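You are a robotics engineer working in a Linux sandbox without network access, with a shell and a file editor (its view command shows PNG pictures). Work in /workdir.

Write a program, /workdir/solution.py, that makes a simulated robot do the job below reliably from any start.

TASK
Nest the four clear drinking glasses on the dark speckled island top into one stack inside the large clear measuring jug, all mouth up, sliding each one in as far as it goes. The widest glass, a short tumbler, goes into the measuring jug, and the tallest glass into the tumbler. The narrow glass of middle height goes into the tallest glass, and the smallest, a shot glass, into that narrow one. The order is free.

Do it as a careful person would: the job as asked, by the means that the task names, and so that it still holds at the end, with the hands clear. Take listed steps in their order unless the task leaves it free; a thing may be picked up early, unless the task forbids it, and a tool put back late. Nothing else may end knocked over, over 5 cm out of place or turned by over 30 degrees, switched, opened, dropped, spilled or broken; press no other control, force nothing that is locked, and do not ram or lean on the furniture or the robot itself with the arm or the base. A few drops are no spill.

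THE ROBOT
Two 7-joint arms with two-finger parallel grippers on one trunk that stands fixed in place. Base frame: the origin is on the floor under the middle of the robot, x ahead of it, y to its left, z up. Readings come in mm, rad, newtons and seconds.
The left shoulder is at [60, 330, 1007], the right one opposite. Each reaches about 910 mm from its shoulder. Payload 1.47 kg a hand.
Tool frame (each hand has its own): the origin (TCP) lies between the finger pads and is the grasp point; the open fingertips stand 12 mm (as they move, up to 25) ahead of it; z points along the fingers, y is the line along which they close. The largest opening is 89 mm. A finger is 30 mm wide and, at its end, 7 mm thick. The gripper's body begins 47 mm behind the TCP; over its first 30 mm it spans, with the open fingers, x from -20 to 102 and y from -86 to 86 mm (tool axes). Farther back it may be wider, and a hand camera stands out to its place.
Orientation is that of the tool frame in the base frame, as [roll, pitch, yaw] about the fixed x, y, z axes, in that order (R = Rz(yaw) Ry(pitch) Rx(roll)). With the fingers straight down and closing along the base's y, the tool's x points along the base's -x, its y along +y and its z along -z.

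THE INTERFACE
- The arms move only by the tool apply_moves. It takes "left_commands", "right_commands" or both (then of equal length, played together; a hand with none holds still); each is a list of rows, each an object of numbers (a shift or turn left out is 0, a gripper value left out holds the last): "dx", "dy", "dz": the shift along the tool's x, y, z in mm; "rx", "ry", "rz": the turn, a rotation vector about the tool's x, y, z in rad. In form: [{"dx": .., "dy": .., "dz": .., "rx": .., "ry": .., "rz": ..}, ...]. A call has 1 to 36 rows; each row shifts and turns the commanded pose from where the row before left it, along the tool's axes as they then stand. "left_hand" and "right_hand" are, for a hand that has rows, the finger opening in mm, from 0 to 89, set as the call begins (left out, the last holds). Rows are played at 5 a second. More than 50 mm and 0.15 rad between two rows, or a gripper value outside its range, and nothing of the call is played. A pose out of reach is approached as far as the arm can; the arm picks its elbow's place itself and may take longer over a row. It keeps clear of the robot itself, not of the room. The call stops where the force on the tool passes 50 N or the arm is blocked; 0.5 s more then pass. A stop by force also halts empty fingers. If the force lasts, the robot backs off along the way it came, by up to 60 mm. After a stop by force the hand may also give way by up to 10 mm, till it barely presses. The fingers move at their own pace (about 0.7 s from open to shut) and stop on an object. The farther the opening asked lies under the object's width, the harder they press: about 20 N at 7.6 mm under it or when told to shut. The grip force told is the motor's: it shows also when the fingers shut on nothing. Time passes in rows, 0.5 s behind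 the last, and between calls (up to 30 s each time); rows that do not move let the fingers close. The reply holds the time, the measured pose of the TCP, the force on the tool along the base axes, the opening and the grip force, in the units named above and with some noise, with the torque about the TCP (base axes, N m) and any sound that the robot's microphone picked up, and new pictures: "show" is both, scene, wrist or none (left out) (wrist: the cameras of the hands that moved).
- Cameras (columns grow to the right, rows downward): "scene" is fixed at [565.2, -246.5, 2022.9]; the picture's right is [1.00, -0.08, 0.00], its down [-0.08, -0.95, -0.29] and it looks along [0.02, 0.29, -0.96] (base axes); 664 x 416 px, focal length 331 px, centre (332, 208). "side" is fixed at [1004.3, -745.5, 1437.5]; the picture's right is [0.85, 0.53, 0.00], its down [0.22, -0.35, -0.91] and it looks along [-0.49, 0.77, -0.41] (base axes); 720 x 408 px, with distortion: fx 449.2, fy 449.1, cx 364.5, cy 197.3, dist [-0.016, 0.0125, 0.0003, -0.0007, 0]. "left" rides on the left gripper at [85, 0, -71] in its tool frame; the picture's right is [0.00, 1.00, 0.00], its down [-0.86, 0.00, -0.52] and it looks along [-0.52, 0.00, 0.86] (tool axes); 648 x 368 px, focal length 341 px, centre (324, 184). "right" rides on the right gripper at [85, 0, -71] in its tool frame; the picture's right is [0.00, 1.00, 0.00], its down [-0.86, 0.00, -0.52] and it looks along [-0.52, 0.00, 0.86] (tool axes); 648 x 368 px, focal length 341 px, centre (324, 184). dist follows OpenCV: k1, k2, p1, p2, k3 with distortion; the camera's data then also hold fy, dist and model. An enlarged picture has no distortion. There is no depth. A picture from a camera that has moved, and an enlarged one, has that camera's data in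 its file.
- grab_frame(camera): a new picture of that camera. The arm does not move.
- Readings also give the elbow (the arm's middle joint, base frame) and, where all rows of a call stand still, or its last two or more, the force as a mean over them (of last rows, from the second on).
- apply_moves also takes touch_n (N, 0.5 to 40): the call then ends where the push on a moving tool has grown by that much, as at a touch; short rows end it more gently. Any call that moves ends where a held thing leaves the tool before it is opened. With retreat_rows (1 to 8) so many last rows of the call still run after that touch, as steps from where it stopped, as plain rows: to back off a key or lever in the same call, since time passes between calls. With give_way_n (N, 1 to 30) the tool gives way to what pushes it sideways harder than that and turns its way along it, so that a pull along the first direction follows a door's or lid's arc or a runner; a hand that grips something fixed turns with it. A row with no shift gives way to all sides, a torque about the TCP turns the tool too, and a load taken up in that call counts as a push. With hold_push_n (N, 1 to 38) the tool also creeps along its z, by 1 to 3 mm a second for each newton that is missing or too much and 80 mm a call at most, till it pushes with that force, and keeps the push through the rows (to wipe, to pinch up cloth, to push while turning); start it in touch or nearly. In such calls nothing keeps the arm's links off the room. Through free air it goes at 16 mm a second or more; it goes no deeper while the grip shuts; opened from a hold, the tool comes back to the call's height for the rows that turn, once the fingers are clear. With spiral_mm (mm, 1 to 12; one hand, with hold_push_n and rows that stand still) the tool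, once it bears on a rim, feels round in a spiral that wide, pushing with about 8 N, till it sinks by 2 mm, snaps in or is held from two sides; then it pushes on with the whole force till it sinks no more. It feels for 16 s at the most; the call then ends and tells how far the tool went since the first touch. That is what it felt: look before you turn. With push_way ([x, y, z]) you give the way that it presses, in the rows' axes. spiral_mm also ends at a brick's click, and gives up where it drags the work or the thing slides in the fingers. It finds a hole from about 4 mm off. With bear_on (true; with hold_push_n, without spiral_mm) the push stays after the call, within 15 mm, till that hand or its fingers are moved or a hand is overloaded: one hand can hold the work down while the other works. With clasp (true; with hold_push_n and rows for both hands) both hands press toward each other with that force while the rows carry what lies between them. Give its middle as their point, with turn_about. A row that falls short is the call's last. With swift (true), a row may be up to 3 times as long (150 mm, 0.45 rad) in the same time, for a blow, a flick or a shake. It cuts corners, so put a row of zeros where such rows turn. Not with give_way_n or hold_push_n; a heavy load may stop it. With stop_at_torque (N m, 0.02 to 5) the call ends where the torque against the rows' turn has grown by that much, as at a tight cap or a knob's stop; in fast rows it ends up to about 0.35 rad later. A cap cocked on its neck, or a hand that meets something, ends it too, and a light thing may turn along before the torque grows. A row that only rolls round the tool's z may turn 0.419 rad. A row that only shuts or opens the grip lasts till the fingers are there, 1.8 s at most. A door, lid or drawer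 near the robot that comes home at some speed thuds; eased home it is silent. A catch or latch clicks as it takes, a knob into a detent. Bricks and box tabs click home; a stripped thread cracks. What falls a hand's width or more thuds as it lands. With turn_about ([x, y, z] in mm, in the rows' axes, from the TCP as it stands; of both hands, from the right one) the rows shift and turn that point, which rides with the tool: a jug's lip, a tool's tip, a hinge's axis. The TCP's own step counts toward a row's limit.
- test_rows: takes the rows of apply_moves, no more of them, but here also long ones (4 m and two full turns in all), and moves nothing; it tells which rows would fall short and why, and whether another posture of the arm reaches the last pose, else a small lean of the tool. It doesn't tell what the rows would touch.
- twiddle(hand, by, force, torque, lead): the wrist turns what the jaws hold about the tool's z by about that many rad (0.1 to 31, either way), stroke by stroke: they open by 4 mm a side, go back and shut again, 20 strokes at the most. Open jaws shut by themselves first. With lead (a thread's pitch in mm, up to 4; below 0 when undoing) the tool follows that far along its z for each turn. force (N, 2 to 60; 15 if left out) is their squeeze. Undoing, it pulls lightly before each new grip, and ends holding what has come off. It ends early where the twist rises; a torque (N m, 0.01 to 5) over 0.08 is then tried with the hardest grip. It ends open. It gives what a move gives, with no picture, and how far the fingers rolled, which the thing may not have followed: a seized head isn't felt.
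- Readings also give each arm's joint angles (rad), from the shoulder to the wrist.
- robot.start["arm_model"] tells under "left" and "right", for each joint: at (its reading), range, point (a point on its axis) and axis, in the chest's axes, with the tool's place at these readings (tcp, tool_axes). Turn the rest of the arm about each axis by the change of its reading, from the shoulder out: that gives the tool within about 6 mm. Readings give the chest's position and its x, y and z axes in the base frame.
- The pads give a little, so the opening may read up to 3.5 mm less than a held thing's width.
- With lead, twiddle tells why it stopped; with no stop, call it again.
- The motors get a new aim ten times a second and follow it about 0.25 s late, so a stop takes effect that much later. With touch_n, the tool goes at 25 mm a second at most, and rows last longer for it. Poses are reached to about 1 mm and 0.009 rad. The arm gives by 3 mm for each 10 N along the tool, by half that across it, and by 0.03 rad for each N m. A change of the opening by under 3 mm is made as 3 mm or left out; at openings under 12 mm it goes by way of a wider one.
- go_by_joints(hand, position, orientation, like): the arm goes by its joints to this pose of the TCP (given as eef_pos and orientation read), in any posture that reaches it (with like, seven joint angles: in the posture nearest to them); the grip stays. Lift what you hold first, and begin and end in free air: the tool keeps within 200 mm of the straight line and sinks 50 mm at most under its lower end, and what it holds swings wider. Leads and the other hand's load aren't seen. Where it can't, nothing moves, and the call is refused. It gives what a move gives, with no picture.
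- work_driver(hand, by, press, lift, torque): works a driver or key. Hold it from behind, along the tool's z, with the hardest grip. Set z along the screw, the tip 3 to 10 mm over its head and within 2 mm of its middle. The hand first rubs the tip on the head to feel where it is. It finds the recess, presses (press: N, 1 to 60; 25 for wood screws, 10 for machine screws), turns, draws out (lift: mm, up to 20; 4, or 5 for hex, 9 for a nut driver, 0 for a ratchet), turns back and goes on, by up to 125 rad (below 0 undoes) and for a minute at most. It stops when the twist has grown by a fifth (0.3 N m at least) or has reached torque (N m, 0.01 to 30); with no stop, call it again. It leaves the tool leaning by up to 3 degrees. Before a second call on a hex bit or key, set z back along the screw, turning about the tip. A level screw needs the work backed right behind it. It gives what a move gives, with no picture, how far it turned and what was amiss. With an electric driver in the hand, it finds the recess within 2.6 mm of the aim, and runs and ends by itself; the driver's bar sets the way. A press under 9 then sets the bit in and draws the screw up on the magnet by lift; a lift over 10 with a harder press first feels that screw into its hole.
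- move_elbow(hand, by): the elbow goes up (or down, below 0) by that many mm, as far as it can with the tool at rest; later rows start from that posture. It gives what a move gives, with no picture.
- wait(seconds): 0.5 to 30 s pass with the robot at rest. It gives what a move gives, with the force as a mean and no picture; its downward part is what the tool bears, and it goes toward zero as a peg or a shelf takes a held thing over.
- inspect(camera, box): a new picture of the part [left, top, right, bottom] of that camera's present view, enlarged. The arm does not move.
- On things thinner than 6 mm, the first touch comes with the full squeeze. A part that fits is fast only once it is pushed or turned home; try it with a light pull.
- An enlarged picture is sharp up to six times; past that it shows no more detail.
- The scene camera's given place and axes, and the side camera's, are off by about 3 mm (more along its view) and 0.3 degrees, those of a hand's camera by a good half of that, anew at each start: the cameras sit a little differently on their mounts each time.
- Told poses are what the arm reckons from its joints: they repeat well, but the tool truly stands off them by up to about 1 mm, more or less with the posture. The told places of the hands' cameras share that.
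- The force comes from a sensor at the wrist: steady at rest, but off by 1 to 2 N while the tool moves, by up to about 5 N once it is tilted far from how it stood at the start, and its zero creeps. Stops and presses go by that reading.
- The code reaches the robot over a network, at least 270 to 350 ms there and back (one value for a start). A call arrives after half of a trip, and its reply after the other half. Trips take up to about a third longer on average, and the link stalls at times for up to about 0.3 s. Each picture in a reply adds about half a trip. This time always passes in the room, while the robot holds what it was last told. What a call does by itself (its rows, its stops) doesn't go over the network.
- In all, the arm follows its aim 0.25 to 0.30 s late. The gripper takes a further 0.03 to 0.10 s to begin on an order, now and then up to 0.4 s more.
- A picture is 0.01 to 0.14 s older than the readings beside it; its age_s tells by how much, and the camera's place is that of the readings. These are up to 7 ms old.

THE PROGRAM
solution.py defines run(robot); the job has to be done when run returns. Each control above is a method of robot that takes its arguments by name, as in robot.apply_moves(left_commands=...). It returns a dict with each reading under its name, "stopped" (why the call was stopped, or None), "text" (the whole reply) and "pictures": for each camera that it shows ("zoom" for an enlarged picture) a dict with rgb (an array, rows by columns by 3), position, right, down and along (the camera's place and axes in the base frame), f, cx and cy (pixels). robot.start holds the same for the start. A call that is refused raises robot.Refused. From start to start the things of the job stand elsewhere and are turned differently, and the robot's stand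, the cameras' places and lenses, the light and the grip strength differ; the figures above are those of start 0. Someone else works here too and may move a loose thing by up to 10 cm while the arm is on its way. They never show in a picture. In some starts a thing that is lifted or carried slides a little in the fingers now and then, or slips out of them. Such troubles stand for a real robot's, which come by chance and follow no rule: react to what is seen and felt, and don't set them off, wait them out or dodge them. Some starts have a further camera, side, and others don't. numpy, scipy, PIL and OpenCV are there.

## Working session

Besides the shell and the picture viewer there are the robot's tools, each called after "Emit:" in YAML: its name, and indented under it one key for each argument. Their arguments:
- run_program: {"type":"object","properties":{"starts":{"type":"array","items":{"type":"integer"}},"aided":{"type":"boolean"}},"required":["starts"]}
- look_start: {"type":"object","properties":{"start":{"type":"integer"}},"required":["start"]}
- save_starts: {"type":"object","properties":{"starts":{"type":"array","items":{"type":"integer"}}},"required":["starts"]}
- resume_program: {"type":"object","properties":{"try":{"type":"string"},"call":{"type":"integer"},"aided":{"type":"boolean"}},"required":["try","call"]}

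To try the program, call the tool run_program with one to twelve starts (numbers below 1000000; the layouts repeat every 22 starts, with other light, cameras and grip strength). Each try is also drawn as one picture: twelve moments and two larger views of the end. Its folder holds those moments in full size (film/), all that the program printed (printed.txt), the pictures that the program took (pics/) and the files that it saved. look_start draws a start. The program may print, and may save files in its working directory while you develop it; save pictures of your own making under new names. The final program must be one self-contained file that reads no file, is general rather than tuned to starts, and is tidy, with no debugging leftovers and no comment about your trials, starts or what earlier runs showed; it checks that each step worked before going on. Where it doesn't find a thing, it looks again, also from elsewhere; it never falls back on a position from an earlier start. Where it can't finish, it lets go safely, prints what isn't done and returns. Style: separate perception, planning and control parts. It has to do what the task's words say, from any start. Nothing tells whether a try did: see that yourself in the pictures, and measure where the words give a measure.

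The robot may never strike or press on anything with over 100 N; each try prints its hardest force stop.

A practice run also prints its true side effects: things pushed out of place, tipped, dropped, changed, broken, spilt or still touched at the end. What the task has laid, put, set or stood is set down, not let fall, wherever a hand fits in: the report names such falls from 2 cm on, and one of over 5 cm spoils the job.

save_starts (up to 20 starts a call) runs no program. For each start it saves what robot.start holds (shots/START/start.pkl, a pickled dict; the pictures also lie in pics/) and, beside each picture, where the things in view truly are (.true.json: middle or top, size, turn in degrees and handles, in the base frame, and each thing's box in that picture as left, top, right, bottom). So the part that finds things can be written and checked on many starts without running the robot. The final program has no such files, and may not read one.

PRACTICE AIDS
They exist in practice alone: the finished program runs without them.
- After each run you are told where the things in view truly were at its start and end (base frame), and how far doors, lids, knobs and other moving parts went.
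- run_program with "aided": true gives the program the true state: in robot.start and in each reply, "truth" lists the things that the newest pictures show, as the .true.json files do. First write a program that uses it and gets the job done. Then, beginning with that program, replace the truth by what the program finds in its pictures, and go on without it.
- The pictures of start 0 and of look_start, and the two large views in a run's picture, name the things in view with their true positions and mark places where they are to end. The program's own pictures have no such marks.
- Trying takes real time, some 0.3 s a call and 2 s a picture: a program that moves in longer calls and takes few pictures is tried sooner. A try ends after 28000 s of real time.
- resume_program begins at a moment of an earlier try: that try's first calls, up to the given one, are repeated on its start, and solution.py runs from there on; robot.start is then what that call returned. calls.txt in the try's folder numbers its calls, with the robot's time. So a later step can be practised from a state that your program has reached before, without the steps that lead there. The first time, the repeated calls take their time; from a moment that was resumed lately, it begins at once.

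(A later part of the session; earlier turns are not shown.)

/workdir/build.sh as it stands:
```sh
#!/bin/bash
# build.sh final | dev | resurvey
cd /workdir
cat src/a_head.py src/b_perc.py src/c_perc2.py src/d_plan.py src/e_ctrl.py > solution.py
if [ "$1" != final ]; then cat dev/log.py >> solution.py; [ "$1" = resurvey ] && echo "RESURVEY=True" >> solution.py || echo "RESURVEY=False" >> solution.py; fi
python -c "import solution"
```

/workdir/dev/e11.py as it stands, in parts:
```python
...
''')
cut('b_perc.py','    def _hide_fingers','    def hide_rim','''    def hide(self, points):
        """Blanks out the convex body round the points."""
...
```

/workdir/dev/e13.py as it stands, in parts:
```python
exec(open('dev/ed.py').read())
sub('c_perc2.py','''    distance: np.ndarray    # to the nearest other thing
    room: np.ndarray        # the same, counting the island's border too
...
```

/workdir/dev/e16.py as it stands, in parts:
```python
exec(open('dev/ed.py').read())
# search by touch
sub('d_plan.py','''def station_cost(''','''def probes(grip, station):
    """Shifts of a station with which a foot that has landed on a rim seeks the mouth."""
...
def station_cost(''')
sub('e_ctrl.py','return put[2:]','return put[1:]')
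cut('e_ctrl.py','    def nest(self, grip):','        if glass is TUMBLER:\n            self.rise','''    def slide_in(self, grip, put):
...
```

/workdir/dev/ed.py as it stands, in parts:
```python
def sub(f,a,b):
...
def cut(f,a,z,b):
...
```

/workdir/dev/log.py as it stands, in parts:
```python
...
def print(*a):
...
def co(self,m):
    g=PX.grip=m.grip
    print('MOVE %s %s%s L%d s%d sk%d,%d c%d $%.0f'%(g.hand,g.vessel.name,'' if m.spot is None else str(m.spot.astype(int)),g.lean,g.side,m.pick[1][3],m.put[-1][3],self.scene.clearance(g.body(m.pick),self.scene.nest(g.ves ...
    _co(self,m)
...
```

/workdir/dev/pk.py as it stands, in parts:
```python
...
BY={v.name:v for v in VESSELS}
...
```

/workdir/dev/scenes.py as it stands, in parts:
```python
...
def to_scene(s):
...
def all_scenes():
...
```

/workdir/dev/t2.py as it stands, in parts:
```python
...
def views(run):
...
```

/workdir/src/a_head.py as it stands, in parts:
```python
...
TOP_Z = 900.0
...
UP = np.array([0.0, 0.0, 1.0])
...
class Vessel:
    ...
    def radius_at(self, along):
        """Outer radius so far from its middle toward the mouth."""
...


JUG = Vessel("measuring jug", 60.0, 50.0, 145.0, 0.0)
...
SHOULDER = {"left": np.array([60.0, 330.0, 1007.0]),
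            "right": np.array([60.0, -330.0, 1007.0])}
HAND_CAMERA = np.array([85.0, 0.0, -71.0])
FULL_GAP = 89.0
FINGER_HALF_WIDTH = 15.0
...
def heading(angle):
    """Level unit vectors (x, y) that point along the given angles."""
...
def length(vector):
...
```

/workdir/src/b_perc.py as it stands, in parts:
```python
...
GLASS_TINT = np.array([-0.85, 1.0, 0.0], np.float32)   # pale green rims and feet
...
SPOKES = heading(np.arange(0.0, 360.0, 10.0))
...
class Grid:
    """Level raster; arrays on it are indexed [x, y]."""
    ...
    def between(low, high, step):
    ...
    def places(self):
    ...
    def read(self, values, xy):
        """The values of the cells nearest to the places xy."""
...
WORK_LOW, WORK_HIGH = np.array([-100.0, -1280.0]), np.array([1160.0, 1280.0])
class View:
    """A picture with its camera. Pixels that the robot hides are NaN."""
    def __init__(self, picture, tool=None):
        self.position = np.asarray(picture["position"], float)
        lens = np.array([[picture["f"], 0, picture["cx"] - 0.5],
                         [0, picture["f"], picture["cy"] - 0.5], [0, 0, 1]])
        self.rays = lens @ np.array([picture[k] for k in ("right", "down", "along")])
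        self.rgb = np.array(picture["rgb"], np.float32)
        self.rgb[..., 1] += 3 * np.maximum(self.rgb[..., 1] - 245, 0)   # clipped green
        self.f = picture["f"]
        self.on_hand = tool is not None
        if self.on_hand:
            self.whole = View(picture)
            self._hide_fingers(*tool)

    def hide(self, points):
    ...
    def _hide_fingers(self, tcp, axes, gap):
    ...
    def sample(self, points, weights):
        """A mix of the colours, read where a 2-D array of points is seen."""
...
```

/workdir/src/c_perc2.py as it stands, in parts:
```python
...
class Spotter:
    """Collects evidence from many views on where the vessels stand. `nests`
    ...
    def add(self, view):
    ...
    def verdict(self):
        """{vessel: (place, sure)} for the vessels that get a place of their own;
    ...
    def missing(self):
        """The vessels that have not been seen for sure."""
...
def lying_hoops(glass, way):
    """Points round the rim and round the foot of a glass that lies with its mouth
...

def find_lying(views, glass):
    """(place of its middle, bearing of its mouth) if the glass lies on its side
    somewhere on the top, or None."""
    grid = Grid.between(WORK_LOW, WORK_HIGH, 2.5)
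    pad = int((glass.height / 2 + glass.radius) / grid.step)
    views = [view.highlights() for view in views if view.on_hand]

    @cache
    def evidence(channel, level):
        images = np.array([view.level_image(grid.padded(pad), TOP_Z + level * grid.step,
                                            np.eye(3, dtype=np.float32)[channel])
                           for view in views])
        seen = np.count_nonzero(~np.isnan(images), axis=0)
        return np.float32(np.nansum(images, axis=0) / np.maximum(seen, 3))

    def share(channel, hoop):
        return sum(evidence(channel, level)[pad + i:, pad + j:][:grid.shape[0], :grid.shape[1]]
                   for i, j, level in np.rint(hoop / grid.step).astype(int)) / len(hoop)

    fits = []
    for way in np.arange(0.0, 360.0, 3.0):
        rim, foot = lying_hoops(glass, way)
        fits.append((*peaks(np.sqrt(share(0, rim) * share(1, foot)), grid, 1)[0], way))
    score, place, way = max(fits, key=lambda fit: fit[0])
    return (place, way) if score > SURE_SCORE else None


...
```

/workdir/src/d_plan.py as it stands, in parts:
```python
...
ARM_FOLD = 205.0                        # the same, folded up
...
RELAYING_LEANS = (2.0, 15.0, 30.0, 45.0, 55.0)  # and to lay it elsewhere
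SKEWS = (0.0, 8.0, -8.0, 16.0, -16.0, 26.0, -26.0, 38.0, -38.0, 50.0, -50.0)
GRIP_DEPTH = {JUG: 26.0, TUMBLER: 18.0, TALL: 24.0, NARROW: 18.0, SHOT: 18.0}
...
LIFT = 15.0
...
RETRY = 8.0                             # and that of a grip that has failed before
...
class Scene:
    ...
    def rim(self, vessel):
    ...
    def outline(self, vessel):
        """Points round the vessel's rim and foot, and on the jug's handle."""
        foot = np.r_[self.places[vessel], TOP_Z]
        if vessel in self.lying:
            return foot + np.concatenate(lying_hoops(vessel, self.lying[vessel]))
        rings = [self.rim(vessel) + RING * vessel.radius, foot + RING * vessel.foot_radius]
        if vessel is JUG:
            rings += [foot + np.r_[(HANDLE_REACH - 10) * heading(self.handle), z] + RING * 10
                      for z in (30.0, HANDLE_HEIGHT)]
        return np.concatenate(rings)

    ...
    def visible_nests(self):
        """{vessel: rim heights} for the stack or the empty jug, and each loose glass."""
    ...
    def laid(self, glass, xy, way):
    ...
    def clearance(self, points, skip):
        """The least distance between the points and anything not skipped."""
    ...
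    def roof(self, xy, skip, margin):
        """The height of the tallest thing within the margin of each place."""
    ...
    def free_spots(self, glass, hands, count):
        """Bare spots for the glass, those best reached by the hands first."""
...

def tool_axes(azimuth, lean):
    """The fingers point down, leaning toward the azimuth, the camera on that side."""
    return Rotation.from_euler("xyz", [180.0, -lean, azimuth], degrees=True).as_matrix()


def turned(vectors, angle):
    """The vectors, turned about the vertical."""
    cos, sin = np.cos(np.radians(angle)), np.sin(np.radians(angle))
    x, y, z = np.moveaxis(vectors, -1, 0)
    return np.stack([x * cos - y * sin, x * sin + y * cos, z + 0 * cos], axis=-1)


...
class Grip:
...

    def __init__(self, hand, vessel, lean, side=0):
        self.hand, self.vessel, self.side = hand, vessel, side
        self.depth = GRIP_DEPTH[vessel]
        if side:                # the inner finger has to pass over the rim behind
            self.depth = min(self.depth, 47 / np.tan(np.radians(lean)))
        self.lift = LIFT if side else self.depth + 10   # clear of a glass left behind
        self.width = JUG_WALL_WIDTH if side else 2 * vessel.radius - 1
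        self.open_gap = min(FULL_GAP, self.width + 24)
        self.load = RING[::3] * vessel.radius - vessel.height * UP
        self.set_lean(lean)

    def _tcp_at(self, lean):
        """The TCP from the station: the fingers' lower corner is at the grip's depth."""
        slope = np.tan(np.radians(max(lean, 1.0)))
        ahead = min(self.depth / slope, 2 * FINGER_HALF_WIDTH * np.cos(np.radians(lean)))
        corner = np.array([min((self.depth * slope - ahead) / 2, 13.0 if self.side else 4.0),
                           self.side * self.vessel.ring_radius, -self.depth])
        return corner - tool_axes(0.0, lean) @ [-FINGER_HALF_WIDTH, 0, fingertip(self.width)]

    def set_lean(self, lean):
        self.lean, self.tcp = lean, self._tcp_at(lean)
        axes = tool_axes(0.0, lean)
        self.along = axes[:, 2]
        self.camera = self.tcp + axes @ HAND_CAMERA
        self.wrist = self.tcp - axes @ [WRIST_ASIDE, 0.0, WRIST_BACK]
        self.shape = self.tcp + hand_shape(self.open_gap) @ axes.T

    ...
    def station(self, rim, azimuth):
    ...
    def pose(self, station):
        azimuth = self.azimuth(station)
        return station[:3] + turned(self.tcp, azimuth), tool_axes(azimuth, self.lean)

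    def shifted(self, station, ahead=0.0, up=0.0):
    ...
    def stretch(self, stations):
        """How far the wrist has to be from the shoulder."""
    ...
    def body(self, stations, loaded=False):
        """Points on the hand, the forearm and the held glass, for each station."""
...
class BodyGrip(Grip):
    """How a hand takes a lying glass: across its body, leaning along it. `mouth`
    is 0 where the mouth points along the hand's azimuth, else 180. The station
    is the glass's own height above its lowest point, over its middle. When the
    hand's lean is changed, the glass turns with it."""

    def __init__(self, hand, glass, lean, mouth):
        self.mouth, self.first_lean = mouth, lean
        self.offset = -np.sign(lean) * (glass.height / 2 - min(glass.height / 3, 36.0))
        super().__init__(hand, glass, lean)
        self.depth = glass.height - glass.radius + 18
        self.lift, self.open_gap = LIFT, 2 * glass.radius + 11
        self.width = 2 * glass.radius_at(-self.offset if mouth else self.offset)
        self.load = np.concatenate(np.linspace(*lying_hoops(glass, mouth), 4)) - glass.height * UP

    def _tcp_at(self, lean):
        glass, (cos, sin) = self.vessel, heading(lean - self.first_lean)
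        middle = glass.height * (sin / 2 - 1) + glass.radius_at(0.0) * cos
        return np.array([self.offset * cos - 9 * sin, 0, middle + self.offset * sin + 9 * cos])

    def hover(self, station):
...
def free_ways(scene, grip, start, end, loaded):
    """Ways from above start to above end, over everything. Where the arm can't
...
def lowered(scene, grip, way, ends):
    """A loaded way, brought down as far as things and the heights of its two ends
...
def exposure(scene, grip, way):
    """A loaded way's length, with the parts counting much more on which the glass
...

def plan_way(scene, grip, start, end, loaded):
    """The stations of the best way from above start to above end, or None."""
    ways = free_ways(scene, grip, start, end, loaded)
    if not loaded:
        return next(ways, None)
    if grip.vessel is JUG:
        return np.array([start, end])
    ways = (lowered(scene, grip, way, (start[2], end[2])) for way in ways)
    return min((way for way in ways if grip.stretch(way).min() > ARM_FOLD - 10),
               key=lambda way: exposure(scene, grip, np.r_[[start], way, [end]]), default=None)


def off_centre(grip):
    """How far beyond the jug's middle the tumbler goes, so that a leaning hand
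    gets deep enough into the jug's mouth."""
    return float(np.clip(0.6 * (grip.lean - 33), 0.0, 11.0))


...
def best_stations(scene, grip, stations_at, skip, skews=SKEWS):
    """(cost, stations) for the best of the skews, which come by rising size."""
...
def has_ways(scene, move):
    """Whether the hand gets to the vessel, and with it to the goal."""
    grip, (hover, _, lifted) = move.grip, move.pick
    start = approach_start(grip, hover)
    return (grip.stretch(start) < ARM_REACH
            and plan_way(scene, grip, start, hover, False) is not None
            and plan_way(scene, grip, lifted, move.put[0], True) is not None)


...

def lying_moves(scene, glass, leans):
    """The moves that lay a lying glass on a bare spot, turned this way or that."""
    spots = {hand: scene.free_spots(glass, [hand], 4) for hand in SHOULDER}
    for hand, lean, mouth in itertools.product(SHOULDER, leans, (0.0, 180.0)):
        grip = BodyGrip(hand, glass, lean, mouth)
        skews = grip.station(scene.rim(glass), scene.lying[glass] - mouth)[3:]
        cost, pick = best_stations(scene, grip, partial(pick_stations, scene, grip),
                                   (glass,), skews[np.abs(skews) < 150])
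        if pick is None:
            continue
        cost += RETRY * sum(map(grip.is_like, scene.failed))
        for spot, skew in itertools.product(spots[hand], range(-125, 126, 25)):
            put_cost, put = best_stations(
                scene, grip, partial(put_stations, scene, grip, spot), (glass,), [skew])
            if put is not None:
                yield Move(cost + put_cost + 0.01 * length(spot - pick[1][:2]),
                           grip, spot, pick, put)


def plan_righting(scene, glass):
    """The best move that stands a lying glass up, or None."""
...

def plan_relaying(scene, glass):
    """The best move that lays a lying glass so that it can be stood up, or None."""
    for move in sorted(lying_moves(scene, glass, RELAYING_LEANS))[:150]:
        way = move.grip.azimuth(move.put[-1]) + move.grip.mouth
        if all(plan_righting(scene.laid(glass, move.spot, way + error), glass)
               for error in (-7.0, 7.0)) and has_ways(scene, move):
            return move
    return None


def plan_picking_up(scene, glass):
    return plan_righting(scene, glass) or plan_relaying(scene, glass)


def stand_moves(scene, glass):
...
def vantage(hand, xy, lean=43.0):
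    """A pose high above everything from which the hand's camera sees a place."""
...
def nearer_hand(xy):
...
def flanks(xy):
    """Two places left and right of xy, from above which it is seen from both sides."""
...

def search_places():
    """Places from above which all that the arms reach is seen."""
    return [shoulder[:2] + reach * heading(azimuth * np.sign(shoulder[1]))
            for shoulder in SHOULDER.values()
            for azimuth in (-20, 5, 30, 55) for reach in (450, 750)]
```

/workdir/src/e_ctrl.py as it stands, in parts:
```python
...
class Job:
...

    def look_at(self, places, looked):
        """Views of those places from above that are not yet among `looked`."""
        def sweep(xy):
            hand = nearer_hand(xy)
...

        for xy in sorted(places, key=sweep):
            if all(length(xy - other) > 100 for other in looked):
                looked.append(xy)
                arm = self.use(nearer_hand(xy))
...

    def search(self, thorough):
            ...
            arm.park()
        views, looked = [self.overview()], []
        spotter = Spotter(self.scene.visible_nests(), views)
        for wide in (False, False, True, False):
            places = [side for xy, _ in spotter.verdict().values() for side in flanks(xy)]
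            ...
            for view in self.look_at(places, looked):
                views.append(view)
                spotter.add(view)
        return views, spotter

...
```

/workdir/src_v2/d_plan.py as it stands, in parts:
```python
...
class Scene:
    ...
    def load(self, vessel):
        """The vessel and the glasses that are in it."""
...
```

View /workdir/v/a.png

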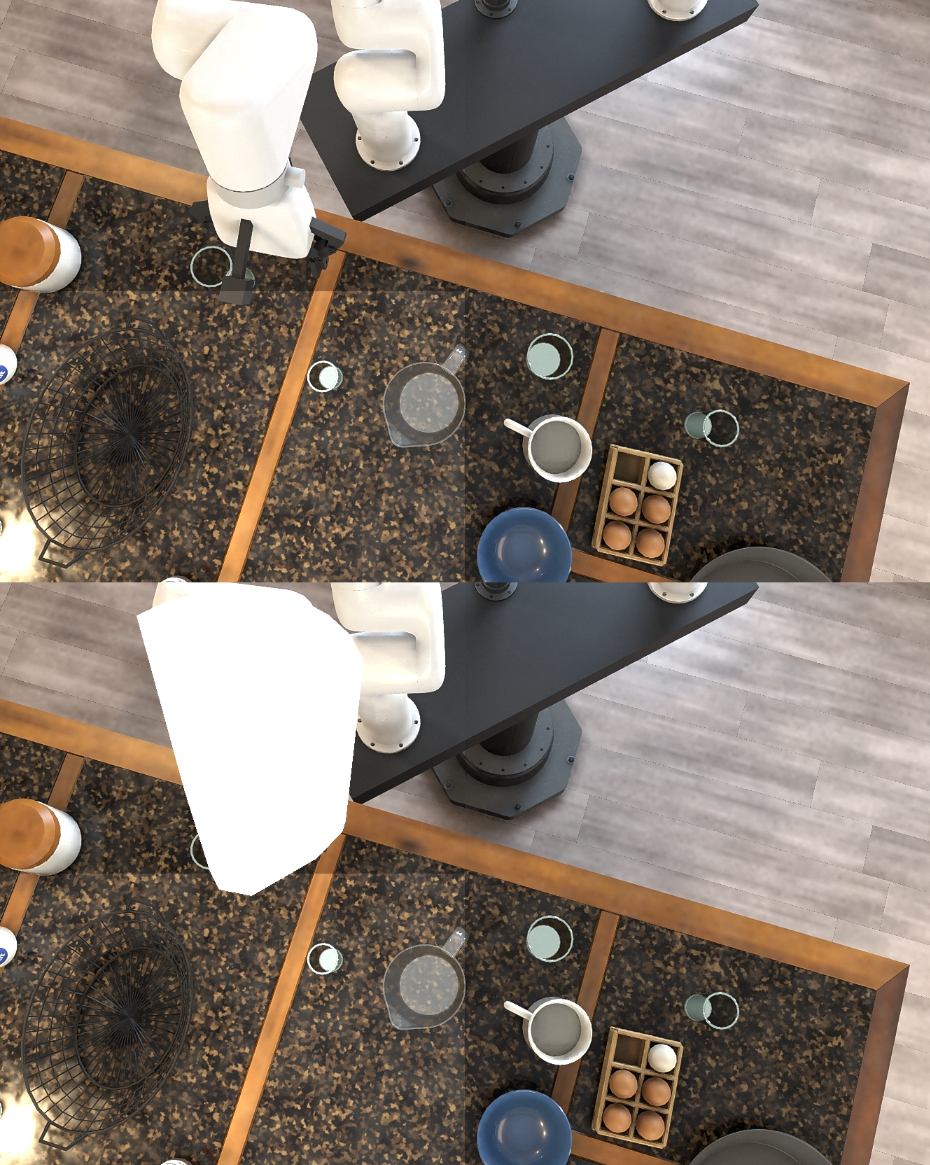

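```bash
cd /workdir && cat > dev/t18.py <<'E'
exec(open('/workdir/dev/scenes.py').read())
def synth(hand,xy):
    tcp,ax=vantage(hand,xy)
    p=dict(rgb=np.zeros((368,648,3)),position=tcp+ax@HAND_CAMERA,right=ax@[0,1,0],down=ax@[-.856,0,-.517],along=ax@[-.517,0,.856],f=341,cx=324,cy=184)
    return View(p,(tcp,ax,89))
g=Grid.between(WORK_LOW,WORK_HIGH,10.);c=g.places()
def cov(places):
    n=np.zeros(g.shape)
    for xy in places:
        v=synth(nearer_hand(xy),xy);ok=[]
        for z,r in((1040,31),(906,22)):
            pts=np.concatenate([c[...,None,:]+SPOKES[::3]*r,np.full((*g.shape,12,1),z)],-1)
            ok.append((~np.isnan(v.sample(pts.reshape(g.shape[0],-1,3),GLASS_TINT))).reshape(*g.shape,12).mean(-1))
        n+=(np.minimum(*ok)>.8)&(np.linalg.norm(c-v.position[:2],axis=-1)<300)
    return n
def P(az,rs):return [s[:2]+r*heading(a*np.sign(s[1])) for s in SHOULDER.values() for a in az for r in rs]
ims=[]
for pl in(search_places(),P((-20,5,30,55,80),(450,750)),P((-20,5,30,55,80),(450,620,790))):
    n=cov(pl);im=cv2.applyColorMap(np.uint8(np.clip(n,0,4)*60),cv2.COLORMAP_VIRIDIS)
    for s in SHOULDER.values():
        for r in(250,900):cv2.circle(im,tuple(((s[:2]-g.origin)/10).astype(int)[::-1].tolist()),r//10,(255,255,255),1)
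    for s in all_scenes().values():
        for p in s.places.values():cv2.circle(im,tuple(((p-g.origin)/10).astype(int)[::-1].tolist()),0,(0,0,255),1)
    ims.append(im)
cv2.imwrite('v/a.png',cv2.resize(np.vstack(ims),None,fx=2.6,fy=2.6,interpolation=0))
E
python dev/t18.py
```

```text
(no output)
```

View /workdir/v/a.png

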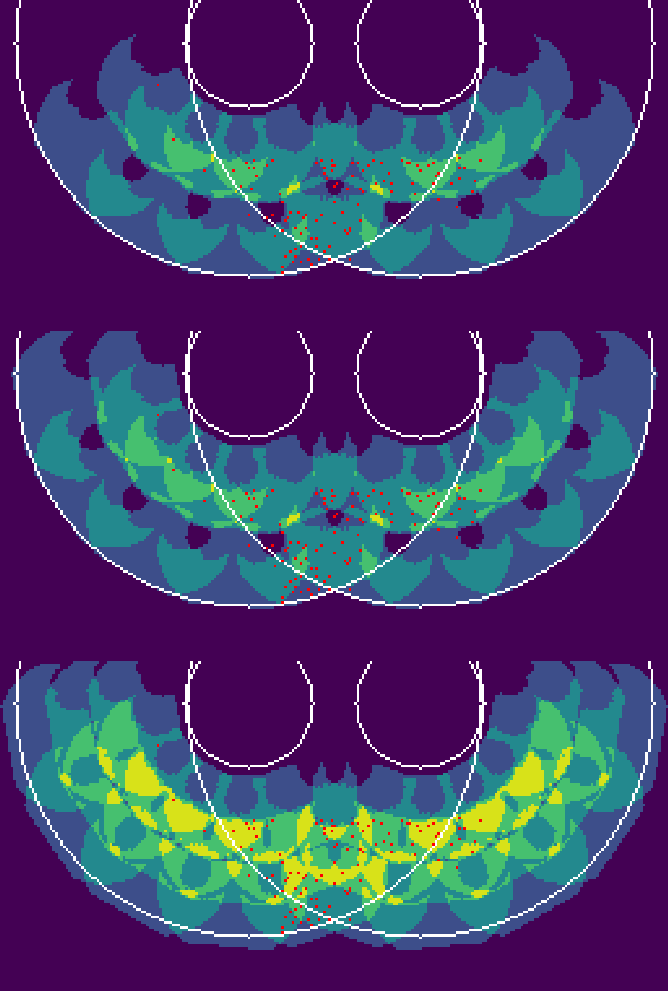

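```bash
cd /workdir && cp -r src src_v4 && cat dev/ed.py && cat > dev/e17.py <<'E'
exec(open('dev/ed.py').read())
sub('b_perc.py','''        if self.on_hand:
            self.whole = View(picture)
            self._hide_fingers(*tool)
''','''        self.whole = copy.deepcopy(self)    # with nothing hidden
        if self.on_hand:
            self._hide_fingers(*tool)
''')
sub('d_plan.py','''def search_places():
    """Places from above which all that the arms reach is seen."""
    return [shoulder[:2] + reach * heading(azimuth * np.sign(shoulder[1]))
            for shoulder in SHOULDER.values()
            for azimuth in (-20, 5, 30, 55) for reach in (450, 750)]
''','''def search_places(known):
    """Places from above which all within reach is seen, far round the known ones."""
    places = (shoulder[:2] + reach * heading(azimuth * np.sign(shoulder[1]))
              for shoulder in SHOULDER.values()
              for azimuth in (-20, 5, 30, 55, 80) for reach in (450, 620, 790))
    return [xy for xy in places if any(length(xy - other) < 450 for other in known)]
''')
sub('e_ctrl.py','''    def look_at(self, places, looked):
        """Views of those places from above that are not yet among `looked`."""''','''    def look_at(self, places, looked, apart=100.0):
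        """Views from above of those places that are so far apart from all in `looked`."""''')
sub('e_ctrl.py','length(xy - other) > 100 for other in looked','length(xy - other) > apart for other in looked')
cut('e_ctrl.py','''        spotter = Spotter(self.scene.visible_nests(), views)
        for wide in''','''                views.append(view)
                spotter.add(view)''','''        spotter = Spotter(self.scene.visible_nests(), [views[0].whole])
        for wide in (False, False, True, False):
            known = [xy for xy, _ in spotter.verdict().values()]
            places, apart = [side for xy in known for side in flanks(xy)], 100.0
            if wide and (thorough or spotter.missing()):
                places, apart = search_places(known), 60.0
            for view in self.look_at(places, looked, apart):
''')
E
python dev/e17.py && sed -n '/def search(/,/return views/p' src/e_ctrl.py
```

```text
def sub(f,a,b):
    f=f if '/' in f else 'src/'+f
    s=open(f).read();assert s.count(a)==1,(f,a,s.count(a));open(f,'w').write(s.replace(a,b))
def cut(f,a,z,b):
    f=f if '/' in f else 'src/'+f
    s=open(f).read();i=s.index(a);j=s.index(z,i) if z else len(s);open(f,'w').write(s[:i]+b+s[j:])
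    def search(self, thorough):
        """Views of all the vessels from both sides, or else of the whole work area,
        and a Spotter that has seen them."""
        for arm in self.arms.values():
            arm.park()
        views, looked = [self.overview()], []
        spotter = Spotter(self.scene.visible_nests(), [views[0].whole])
        for wide in (False, False, True, False):
            known = [xy for xy, _ in spotter.verdict().values()]
            places, apart = [side for xy in known for side in flanks(xy)], 100.0
            if wide and (thorough or spotter.missing()):
                places, apart = search_places(known), 60.0
            for view in self.look_at(places, looked, apart):
                views.append(view)
                spotter.add(view)
        return views, spotter
```

```bash
cd /workdir && grep -h "lying" runs/0*/log.txt | cut -c1-150 | head -40; grep -l "lying" runs/0*/log.txt
```

```text
       lying narrow glass [700. 490.] 48.0 {'name': 'cider glass', 'centre': [699.0, 487.0, 924.0], 'size': [54.0, 51.0, 110.0], 'yaw': -33.0, 'tilt':
       lying narrow glass [587.5 517.5] 18.0 {'name': 'cider glass', 'centre': [584.0, 517.0, 924.0], 'size': [54.0, 51.0, 110.0], 'yaw': -61.0, 'tilt
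       lying tall glass [ 310. -695.] 351.0 {'name': 'tall glass', 'centre': [310.0, -693.0, 928.0], 'size': [62.0, 59.0, 140.0], 'yaw': 77.0, 'tilt':
       lying tall glass [ 430.  -752.5] 180.0 {'name': 'tall glass', 'centre': [431.0, -752.0, 928.0], 'size': [62.0, 59.0, 140.0], 'yaw': -94.0, 'til
       lying tall glass [ 430.  -752.5] 180.0 {'name': 'tall glass', 'centre': [431.0, -752.0, 928.0], 'size': [62.0, 59.0, 140.0], 'yaw': -94.0, 'til
       lying tall glass [ 430.  -752.5] 180.0 {'name': 'tall glass', 'centre': [431.0, -752.0, 928.0], 'size': [62.0, 59.0, 140.0], 'yaw': -94.0, 'til
       lying tall glass [ 430.  -752.5] 180.0 {'name': 'tall glass', 'centre': [431.0, -752.0, 928.0], 'size': [62.0, 59.0, 140.0], 'yaw': -94.0, 'til
       lying tall glass [ 430.  -752.5] 180.0 {'name': 'tall glass', 'centre': [431.0, -752.0, 928.0], 'size': [62.0, 59.0, 140.0], 'yaw': -94.0, 'til
       lying shot glass [ 615. -215.] 195.0 {'name': 'tot glass', 'centre': [615.0, -215.0, 922.0], 'size': [48.0, 46.0, 75.0], 'yaw': 110.0, 'tilt': 
       lying shot glass [ 572.5 -110. ] 201.0 {'name': 'tot glass', 'centre': [572.0, -109.0, 922.0], 'size': [48.0, 46.0, 75.0], 'yaw': 119.0, 'tilt'
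       lying shot glass [625.  257.5] 354.0 {'name': 'tot glass', 'centre': [625.0, 257.0, 921.0], 'size': [48.0, 46.0, 75.0], 'yaw': -96.0, 'tilt': 8
       lying shot glass [625.  257.5] 354.0 {'name': 'tot glass', 'centre': [625.0, 257.0, 921.0], 'size': [48.0, 46.0, 75.0], 'yaw': -96.0, 'tilt': 8
       lying shot glass [625.  257.5] 354.0 {'name': 'tot glass', 'centre': [625.0, 257.0, 921.0], 'size': [48.0, 46.0, 75.0], 'yaw': -96.0, 'tilt': 8
       lying shot glass [615.  257.5] 327.0 {'name': 'tot glass', 'centre': [616.0, 258.0, 921.0], 'size': [48.0, 46.0, 75.0], 'yaw': -121.0, 'tilt': 
       lying shot glass [615.  257.5] 327.0 {'name': 'tot glass', 'centre': [616.0, 258.0, 921.0], 'size': [48.0, 46.0, 75.0], 'yaw': -121.0, 'tilt': 
       lying shot glass [615.  257.5] 327.0 {'name': 'tot glass', 'centre': [616.0, 258.0, 921.0], 'size': [48.0, 46.0, 75.0], 'yaw': -121.0, 'tilt': 
       lying shot glass [615.  257.5] 327.0 {'name': 'tot glass', 'centre': [616.0, 258.0, 921.0], 'size': [48.0, 46.0, 75.0], 'yaw': -121.0, 'tilt': 
       lying shot glass [615.  257.5] 327.0 {'name': 'tot glass', 'centre': [616.0, 258.0, 921.0], 'size': [48.0, 46.0, 75.0], 'yaw': -121.0, 'tilt': 
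       lying tall glass [ 602.5 -277.5] 15.0 {'name': 'tall glass', 'centre': [604.0, -279.0, 928.0], 'size': [62.0, 59.0, 140.0], 'yaw': 107.0, 'tilt
       lying tall glass [ 732.5 -132.5] 132.0 {'name': 'tall glass', 'centre': [730.0, -133.0, 928.0], 'size': [62.0, 59.0, 140.0], 'yaw': -137.0, 'ti
       lying tumbler [605.   67.5] 357.0 {'name': 'tumbler', 'centre': [604.0, 69.0, 932.0], 'size': [70.0, 67.0, 100.0], 'yaw': -109.0, 'tilt': 87, '
       lying tumbler [567.5  87.5] 333.0 {'name': 'tumbler', 'centre': [566.0, 89.0, 931.0], 'size': [70.0, 67.0, 100.0], 'yaw': -124.0, 'tilt': 88, '
       lying tall glass [572.5 -40. ] 93.0 {'name': 'tall glass', 'centre': [573.0, -38.0, 928.0], 'size': [62.0, 59.0, 140.0], 'yaw': 3.0, 'tilt': 88
       lying narrow glass [580. 470.] 93.0 {'name': 'cider glass', 'centre': [580.0, 469.0, 924.0], 'size': [54.0, 51.0, 110.0], 'yaw': -179.0, 'tilt'
       lying tumbler [592.5  52.5] 84.0 {'name': 'tumbler', 'centre': [593.0, 52.0, 932.0], 'size': [70.0, 67.0, 100.0], 'yaw': -17.0, 'tilt': 87, 'fo
       lying tumbler [602.5  72.5] 54.0 {'name': 'tumbler', 'centre': [603.0, 71.0, 932.0], 'size': [70.0, 67.0, 100.0], 'yaw': -50.0, 'tilt': 87, 'fo
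       lying shot glass [ 705. -100.] 171.0 {'name': 'tot glass', 'centre': [703.0, -102.0, 921.0], 'size': [48.0, 46.0, 75.0], 'yaw': -102.0, 'tilt':
       lying shot glass [ 607.5 -120. ] 249.0 {'name': 'tot glass', 'centre': [606.0, -121.0, 921.0], 'size': [48.0, 46.0, 75.0], 'yaw': -22.0, 'tilt'
       lying narrow glass [655.  182.5] 306.0 {'name': 'cider glass', 'centre': [654.0, 184.0, 924.0], 'size': [54.0, 51.0, 110.0], 'yaw': 24.0, 'tilt
       lying narrow glass [655.  182.5] 306.0 {'name': 'cider glass', 'centre': [654.0, 184.0, 924.0], 'size': [54.0, 51.0, 110.0], 'yaw': 24.0, 'tilt
       lying tall glass [755.   -7.5] 90.0 {'name': 'tall glass', 'centre': [756.0, -6.0, 928.0], 'size': [62.0, 59.0, 140.0], 'yaw': 4.0, 'tilt': 89,
       lying tall glass [755.   -7.5] 90.0 {'name': 'tall glass', 'centre': [756.0, -6.0, 928.0], 'size': [62.0, 59.0, 140.0], 'yaw': 4.0, 'tilt': 89,
       lying shot glass [ 760.  -132.5] 282.0 {'name': 'tot glass', 'centre': [761.0, -132.0, 921.0], 'size': [48.0, 46.0, 75.0], 'yaw': -166.0, 'tilt
       lying shot glass [ 760.  -132.5] 282.0 {'name': 'tot glass', 'centre': [761.0, -132.0, 921.0], 'size': [48.0, 46.0, 75.0], 'yaw': -166.0, 'tilt
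runs/019_start12/log.txt
runs/019_start14/log.txt
runs/019_start17/log.txt
runs/019_start18/log.txt
runs/019_start2/log.txt
runs/019_start4/log.txt
runs/019_start44/log.txt
runs/019_start45/log.txt
runs/020_start67/log.txt
runs/022_start103/log.txt
runs/022_start90/log.txt
```

```bash
cd /workdir && cat > dev/e18.py <<'E'
exec(open('dev/ed.py').read())
sub('d_plan.py','''SKEWS = (0.0, 8.0,''','''TWISTS = (0.0, 14.0, -14.0, 27.0, -27.0)    # by which closing jaws may turn it first
SKEWS = (0.0, 8.0,''')
sub('d_plan.py','''    hand's lean is changed, the glass turns with it."""

    def __init__(self, hand, glass, lean, mouth):
        self.mouth, self.first_lean = mouth, lean
''','''    hand's lean is changed, the glass turns with it. The jaws may stand askew to
    the glass, by `twist`; as they close, they turn it into line."""

    def __init__(self, hand, glass, lean, mouth, twist):
        self.mouth, self.twist, self.first_lean = mouth, twist, lean
''')
sub('d_plan.py','''        self.lift, self.open_gap = LIFT, 2 * glass.radius + 11
        self.width = 2 * glass.radius_at(-self.offset if mouth else self.offset)
        self.load = np.concatenate(np.linspace(*lying_hoops(glass, mouth), 4)) - glass.height * UP
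''','''        self.lift = LIFT
        self.width = 2 * glass.radius_at(-self.offset if mouth else self.offset)
        cos, sin = heading(abs(twist))
        self.open_gap = (self.width + 2 * FINGER_HALF_WIDTH * sin) / cos + 14
        self.load = lying_body(glass, mouth) - glass.height * UP
        self.set_lean(lean)

    def lined_up(self, scene):
        """The scene as it is once the jaws have closed."""
        glass = self.vessel
        before, after = heading(scene.lying[glass] - self.mouth + np.array([0.0, self.twist]))
        return scene.laid(glass, scene.places[glass] + self.offset * (before - after),
                          scene.lying[glass] + self.twist)
''')
sub('c_perc2.py','''def find_lying(views''','''def lying_body(glass, way):
    """The same, with more hoops between those two."""
    return np.concatenate(np.linspace(*lying_hoops(glass, way), 4))


def find_lying(views''')
sub('d_plan.py','foot + np.concatenate(lying_hoops(vessel, self.lying[vessel]))','foot + lying_body(vessel, self.lying[vessel])')
cut('d_plan.py','def lying_moves(','        for spot, skew in itertools.product(spots[hand]','''def lying_picks(scene, glass, leans, twists):
    """(cost, grip, stations) for the ways to take a lying glass, each as straight
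    as it can be."""
    for hand, lean, mouth in itertools.product(SHOULDER, leans, (0.0, 180.0)):
        for twist in twists:
            grip = BodyGrip(hand, glass, lean, mouth, twist)
            after = grip.lined_up(scene)
            in_the_way = after.roof(after.outline(glass)[:, :2], (glass,), -8).max() > TOP_Z
            if grip.open_gap > FULL_GAP or (twist and in_the_way):
                continue
            skews = grip.station(after.rim(glass), after.lying[glass] - mouth)[3:]
            cost, pick = best_stations(after, grip, partial(pick_stations, after, grip),
                                       (glass,), skews[np.abs(skews) < 150])
            if pick is not None:
                cost += 0.2 * abs(twist) + RETRY * sum(map(grip.is_like, scene.failed))
                yield cost, grip, pick
                break


def lying_moves(scene, glass, leans, twists=(0.0,)):
    """The moves that lay a lying glass on a bare spot, turned this way or that."""
    spots = {hand: scene.free_spots(glass, [hand], 4) for hand in SHOULDER}
    for cost, grip, pick in lying_picks(scene, glass, leans, twists):
''')
sub('d_plan.py','itertools.product(spots[hand], range','itertools.product(spots[grip.hand], range')
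sub('d_plan.py','lying_moves(scene, glass, RELAYING_LEANS)','lying_moves(scene, glass, RELAYING_LEANS, TWISTS)')
E
python dev/e18.py
cat > dev/t19.py <<'E'
exec(open('/workdir/dev/scenes.py').read())
for run in sys.argv[1:]:
    s=pickle.load(open(sorted(glob.glob('runs/%s/s*.pkl'%run))[-1],'rb'))
    sc=replace(to_scene(s),lying={BY[k]:w for k,w in s.get('lying',{}).items()});g=list(sc.lying)[0]
    print(run,g.name,sc.places[g],sc.lying[g],sc.places[JUG],sc.handle)
    for c,gr,p in lying_picks(sc,g,RELAYING_LEANS,TWISTS):print('  ',round(c,1),gr.hand,gr.lean,gr.mouth,gr.twist,p[1],gr.stretch(p),round(sc.clearance(gr.body(p),(g,))))
    t=time.time();m=plan_picking_up(sc,g);print(m and (m.grip.hand,m.grip.lean,m.grip.mouth,m.grip.twist,m.spot,m.put[-1],m.cost),time.time()-t)
E
python dev/t19.py 022_start90 022_start103
```

```text
022_start90 shot glass [ 760.  -132.5] 282.0 [780.1  43.3] 340.0
   19.8 left 45.0 0.0 27.0 [ 765.3 -130.   975.   -17.9] [617.5 611.1 609.7] 7
   18.9 left 55.0 0.0 27.0 [ 765.3 -130.   975.   -17.9] [594.8 591.4 589.2] 8
   22.3 right 30.0 0.0 27.0 [ 765.3 -130.   975.   -66.8] [641.1 628.7 631.3] 9
   18.8 right 30.0 180.0 -27.0 [ 765.8 -132.7  975.    59.4] [624.2 611.8 613.9] 10
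   22.2 right 45.0 0.0 27.0 [ 765.3 -130.   975.   -66.8] [622.  612.6 614.5] 7
   22.7 right 45.0 180.0 -27.0 [ 765.8 -132.7  975.    59.4] [598.6 589.3 590.7] 6
   21.3 right 55.0 0.0 27.0 [ 765.3 -130.   975.   -66.8] [612.  605.2 606.4] 8
('right', 30.0, 180.0, -27.0, array([ 596.3, -135.7]), array([ 596.3, -135.7,  975. ,    0. ]), np.float64(30.622847228805384)) 1.38779616355896
022_start103 tall glass [755.   -7.5] 90.0 [842.7 -61.6] 86.0
None 0.09200620651245117
```

```bash
cd /workdir && cat > dev/e19.py <<'E'
exec(open('dev/ed.py').read())
sub('d_plan.py','''SKEWS = (0.0, 8.0,''','''ROLLS = (0.0, 12.0, -12.0, 21.0, -21.0)     # of the hand about that glass's axis
SKEWS = (0.0, 8.0,''')
cut('d_plan.py','def tool_axes(','def turned(','''def tool_axes(azimuth, lean, roll=0.0):
    """The fingers point down, leaning toward the azimuth, the camera on that side,
    and rolled to the left of it."""
    return (Rotation.from_euler("xz", [roll, azimuth], degrees=True)
            * Rotation.from_euler("xy", [180.0, -lean], degrees=True)).as_matrix()


''')
sub('d_plan.py','''    def __init__(self, hand, vessel, lean, side=0):
        self.hand, self.vessel, self.side = hand, vessel, side
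''','''    def __init__(self, hand, vessel, lean, side=0, roll=0.0):
        self.hand, self.vessel, self.side, self.roll = hand, vessel, side, roll
''')
sub('d_plan.py','''        axes = tool_axes(0.0, lean)
        self.along''','''        axes = tool_axes(0.0, lean, self.roll)
        self.along''')
sub('d_plan.py','''        return station[:3] + turned(self.tcp, azimuth), tool_axes(azimuth, self.lean)
''','''        return (station[:3] + turned(self.tcp, azimuth),
                tool_axes(azimuth, self.lean, self.roll))
''')
sub('d_plan.py','lean, mouth, twist):\n        self.mouth','lean, mouth, twist, roll):\n        self.mouth')
sub('d_plan.py','super().__init__(hand, glass, lean)','super().__init__(hand, glass, lean, roll=roll)')
sub('d_plan.py','FINGER_HALF_WIDTH * sin) / cos + 14','FINGER_HALF_WIDTH * sin) / cos + 14 + abs(roll) / 5')
sub('d_plan.py','''        return np.array([self.offset * cos - 9 * sin, 0, middle + self.offset * sin + 9 * cos])
''','''        above, aside = (9 + abs(self.roll) / 5) * heading(-self.roll)
        return np.array([self.offset * cos - above * sin, aside,
                         middle + self.offset * sin + above * cos])
''')
cut('d_plan.py','def lying_picks(','            after = grip.lined_up','''def lying_picks(scene, glass, leans, slants):
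    """(cost, grip, stations) for the ways to take a lying glass, each with the first
    (twist, roll) among the slants that does."""
    for hand, lean, mouth in itertools.product(SHOULDER, leans, (0.0, 180.0)):
        for twist, roll in slants:
            grip = BodyGrip(hand, glass, lean, mouth, twist, roll)
''')
sub('d_plan.py','''                cost += 0.2 * abs(twist) + RETRY * sum(map(grip.is_like, scene.failed))
                yield cost, grip, pick''','''                cost += RETRY * sum(map(grip.is_like, scene.failed))
                yield cost + 0.2 * length((twist, roll)), grip, pick''')
sub('d_plan.py','def lying_moves(scene, glass, leans, twists=(0.0,)):','def lying_moves(scene, glass, leans, slants=((0.0, 0.0),)):')
sub('d_plan.py','lying_picks(scene, glass, leans, twists):\n        for spot','lying_picks(scene, glass, leans, slants):\n        for spot')
sub('d_plan.py','''    for move in sorted(lying_moves(scene, glass, RELAYING_LEANS, TWISTS))[:150]:''','''    slants = sorted(itertools.product(TWISTS, ROLLS), key=length)
    for move in sorted(lying_moves(scene, glass, RELAYING_LEANS, slants))[:150]:''')
sub('dev/t19.py','RELAYING_LEANS,TWISTS','RELAYING_LEANS,sorted(itertools.product(TWISTS, ROLLS), key=length)')
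sub('dev/t19.py','gr.twist,','gr.twist,gr.roll,')
sub('dev/t19.py','m.grip.twist,','m.grip.twist,m.grip.roll,')
E
python dev/e19.py; python dev/t19.py 022_start90 022_start103 020_start67; (timeout 500 python dev/p2.py 1 > /tmp/p2a.txt & timeout 500 python dev/p2.py 2 > /tmp/p2b.txt; wait); cat /tmp/p2a.txt /tmp/p2b.txt
```

```text
022_start90 shot glass [ 760.  -132.5] 282.0 [780.1  43.3] 340.0
   19.8 left 45.0 0.0 27.0 0.0 [ 765.3 -130.   975.   -17.9] [617.5 611.1 609.7] 7
   18.9 left 55.0 0.0 27.0 0.0 [ 765.3 -130.   975.   -17.9] [594.8 591.4 589.2] 8
   24.0 right 2.0 0.0 27.0 12.0 [ 765.3 -130.   975.   -66.8] [634.6 619.9 622.6] 7
   25.5 right 2.0 180.0 14.0 -12.0 [ 757.1 -133.5  975.   100.3] [635.1 620.4 624.9] 5
   24.7 right 15.0 180.0 -27.0 -12.0 [ 765.8 -132.7  975.    59.4] [607.8 593.8 596.1] 5
   22.3 right 30.0 0.0 27.0 0.0 [ 765.3 -130.   975.   -66.8] [641.1 628.7 631.3] 9
   18.8 right 30.0 180.0 -27.0 0.0 [ 765.8 -132.7  975.    59.4] [624.2 611.8 613.9] 10
   22.2 right 45.0 0.0 27.0 0.0 [ 765.3 -130.   975.   -66.8] [622.  612.6 614.5] 7
   22.7 right 45.0 180.0 -27.0 0.0 [ 765.8 -132.7  975.    59.4] [598.6 589.3 590.7] 6
   21.3 right 55.0 0.0 27.0 0.0 [ 765.3 -130.   975.   -66.8] [612.  605.2 606.4] 8
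('right', 30.0, 180.0, -27.0, 0.0, array([ 596.3, -135.7]), array([ 596.3, -135.7,  975. ,    0. ]), np.float64(30.622847228805384)) 1.7833480834960938
022_start103 tall glass [755.   -7.5] 90.0 [842.7 -61.6] 86.0
   20.3 left 2.0 180.0 0.0 21.0 [ 755.    -7.5 1040.   -64.1] [630.2 614.3 616.6] 8
   22.6 left 15.0 180.0 0.0 21.0 [ 755.    -7.5 1040.   -64.1] [609.6 594.6 596.8] 5
   18.0 left 30.0 180.0 0.0 12.0 [ 755.    -7.5 1040.   -64.1] [626.  612.  614.3] 8
('left', 15.0, 180.0, 0.0, 21.0, array([560.5,  77.3]), array([ 560.5,   77.3, 1040. ,    0. ]), np.float64(39.93418770724787)) 41.478222370147705
020_start67 narrow glass [655.  182.5] 306.0 [800.1  53.4] 172.0
None 0.41948366165161133Traceback (most recent call last):
Traceback (most recent call last):
  File "/workdir/dev/p2.py", line 9, in <module>
    s2=s.laid(g,p,w);o=s2.outline(g);o=np.r_[o,(o[:18]+o[18:])/2]
                                                ~~~~~~^~~~~~~
ValueError: operands could not be broadcast together with shapes (18,3) (54,3) 
  File "/workdir/dev/p2.py", line 9, in <module>
    s2=s.laid(g,p,w);o=s2.outline(g);o=np.r_[o,(o[:18]+o[18:])/2]
                                                ~~~~~~^~~~~~~
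ValueError: operands could not be broadcast together with shapes (18,3) (54,3) 
```

```bash
cd /workdir && cat > dev/e20.py <<'E'
exec(open('dev/ed.py').read())
cut('d_plan.py','def plan_relaying(','def plan_picking_up','''def plan_relaying(scene, glass):
    """The best move that lays a lying glass so that it can be stood up, or None."""
    @cache
    def suits(x, y, way):
        return all(plan_righting(scene.laid(glass, np.array([x, y]), way + error), glass)
                   for error in (-7.0, 7.0))

    slants = sorted(itertools.product(TWISTS, ROLLS), key=length)
    moves = (move for move in sorted(lying_moves(scene, glass, RELAYING_LEANS, slants))
             if suits(*move.spot, round(move.grip.azimuth(move.put[-1]) + move.grip.mouth)))
    return next((move for move in itertools.islice(moves, 40) if has_ways(scene, move)), None)


''')
sub('dev/p2.py',';o=np.r_[o,(o[:18]+o[18:])/2]','')
E
python dev/e20.py; python -m cProfile -s cumtime dev/t19.py 022_start103 | grep -v "^$" | head -26 | cut -c1-130; (timeout 500 python dev/p2.py 1 > /tmp/p2a.txt & timeout 500 python dev/p2.py 2 > /tmp/p2b.txt; wait); cat /tmp/p2a.txt /tmp/p2b.txt
```

```text
022_start103 tall glass [755.   -7.5] 90.0 [842.7 -61.6] 86.0
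   20.3 left 2.0 180.0 0.0 21.0 [ 755.    -7.5 1040.   -64.1] [630.2 614.3 616.6] 8
   22.6 left 15.0 180.0 0.0 21.0 [ 755.    -7.5 1040.   -64.1] [609.6 594.6 596.8] 5
   18.0 left 30.0 180.0 0.0 12.0 [ 755.    -7.5 1040.   -64.1] [626.  612.  614.3] 8
('left', 15.0, 180.0, 0.0, 21.0, array([560.5,  77.3]), array([ 560.5,   77.3, 1040. ,    0. ]), np.float64(39.93418770724787)) 29
         14248051 function calls (14168584 primitive calls) in 30.435 seconds
   Ordered by: cumulative time
   ncalls  tottime  percall  cumtime  percall filename:lineno(function)
    402/1    0.021    0.000   30.445   30.445 {built-in method builtins.exec}
        1    0.000    0.000   30.445   30.445 t19.py:1(<module>)
        1    0.000    0.000   29.620   29.620 <string>:1184(plan_picking_up)
        1    0.000    0.000   29.600   29.600 <string>:1171(plan_relaying)
   168/81    0.000    0.000   29.090    0.359 {built-in method builtins.next}
        2    0.000    0.000   29.089   14.544 <string>:1181(<genexpr>)
    26245    0.033    0.000   24.661    0.001 {built-in method builtins.min}
       86    0.002    0.000   20.941    0.244 <string>:1104(has_ways)
      172    0.001    0.000   20.928    0.122 <string>:959(plan_way)
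       55    0.007    0.000   20.739    0.377 <string>:1161(plan_righting)
       40    0.001    0.000   20.725    0.518 <string>:1179(<genexpr>)
       29    0.000    0.000   20.724    0.715 <string>:1173(suits)
   114/67    0.001    0.000   20.724    0.309 {built-in method builtins.all}
       83    0.001    0.000   20.723    0.250 <string>:1175(<genexpr>)
     2521    0.006    0.000   20.485    0.008 <string>:967(<genexpr>)
     2521    0.008    0.000   20.274    0.008 <string>:966(<genexpr>)
   216088    0.342    0.000   16.633    0.000 <string>:672(_obstacles)
     7509    0.067    0.000   16.045    0.002 <string>:913(headroom)
15 tumbler [ 913 -230] r 859 skew 35 jug 182 -71 clut 40.0 16s
3 tumbler [550  83] r 549 skew 56 jug 103 83 clut 127.0 19s
Counter({'relay': 35, 'direct': 23, 'none': 2}) [ 2.8  4.6 44.7]
20 shot glass [ 686 -236] r 633 skew -16 jug 108 -84 clut 114.0 2s
8 narrow glass [ 911 -141] r 872 skew 80 jug 142 -22 clut 91.0 6s
15 narrow glass [ 869 -202] r 819 skew -111 jug 143 156 clut 89.0 7s
7 tall glass [790 121] r 759 skew 32 jug 124 123 clut 46.0 9s
4 shot glass [ 844 -190] r 796 skew 122 jug 154 49 clut 94.0 2s
Counter({'relay': 35, 'direct': 20, 'none': 5}) [2.9 4.5 8.5]
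```

```bash
cd /workdir && cat > dev/e21.py <<'E'
exec(open('dev/ed.py').read())
cut('d_plan.py','def plan_way(','def off_centre','''def carrying_ways(scene, grip, start, end):
    """Low ways for a loaded hand. The jug glides straight."""
    if grip.vessel is JUG:
        return iter([np.array([start, end])])
    ways = (lowered(scene, grip, way, (start[2], end[2]))
            for way in free_ways(scene, grip, start, end, True))
    return (way for way in ways if grip.stretch(way).min() > ARM_FOLD - 10)


def plan_way(scene, grip, start, end, loaded):
    """The stations of the best way from above start to above end, or None."""
    if not loaded:
        return next(free_ways(scene, grip, start, end, False), None)
    return min(carrying_ways(scene, grip, start, end), default=None,
               key=lambda way: exposure(scene, grip, np.r_[[start], way, [end]]))


''')
sub('d_plan.py','and plan_way(scene, grip, lifted, move.put[0], True) is not None)','and next(carrying_ways(scene, grip, lifted, move.put[0]), None) is not None)')
sub('dev/log.py',"'cpu %.0f'%time.process_time())","'cpu %.0f'%time.process_time(),(g.mouth,g.twist,g.roll) if isinstance(g,BodyGrip) else '')")
E
python dev/e21.py; python dev/t19.py 022_start103 | tail -1; ./build.sh dev
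```

```text
('left', 15.0, 180.0, 0.0, 21.0, array([560.5,  77.3]), array([ 560.5,   77.3, 1040. ,    0. ]), np.float64(39.93418770724787)) 16.92851972579956
```

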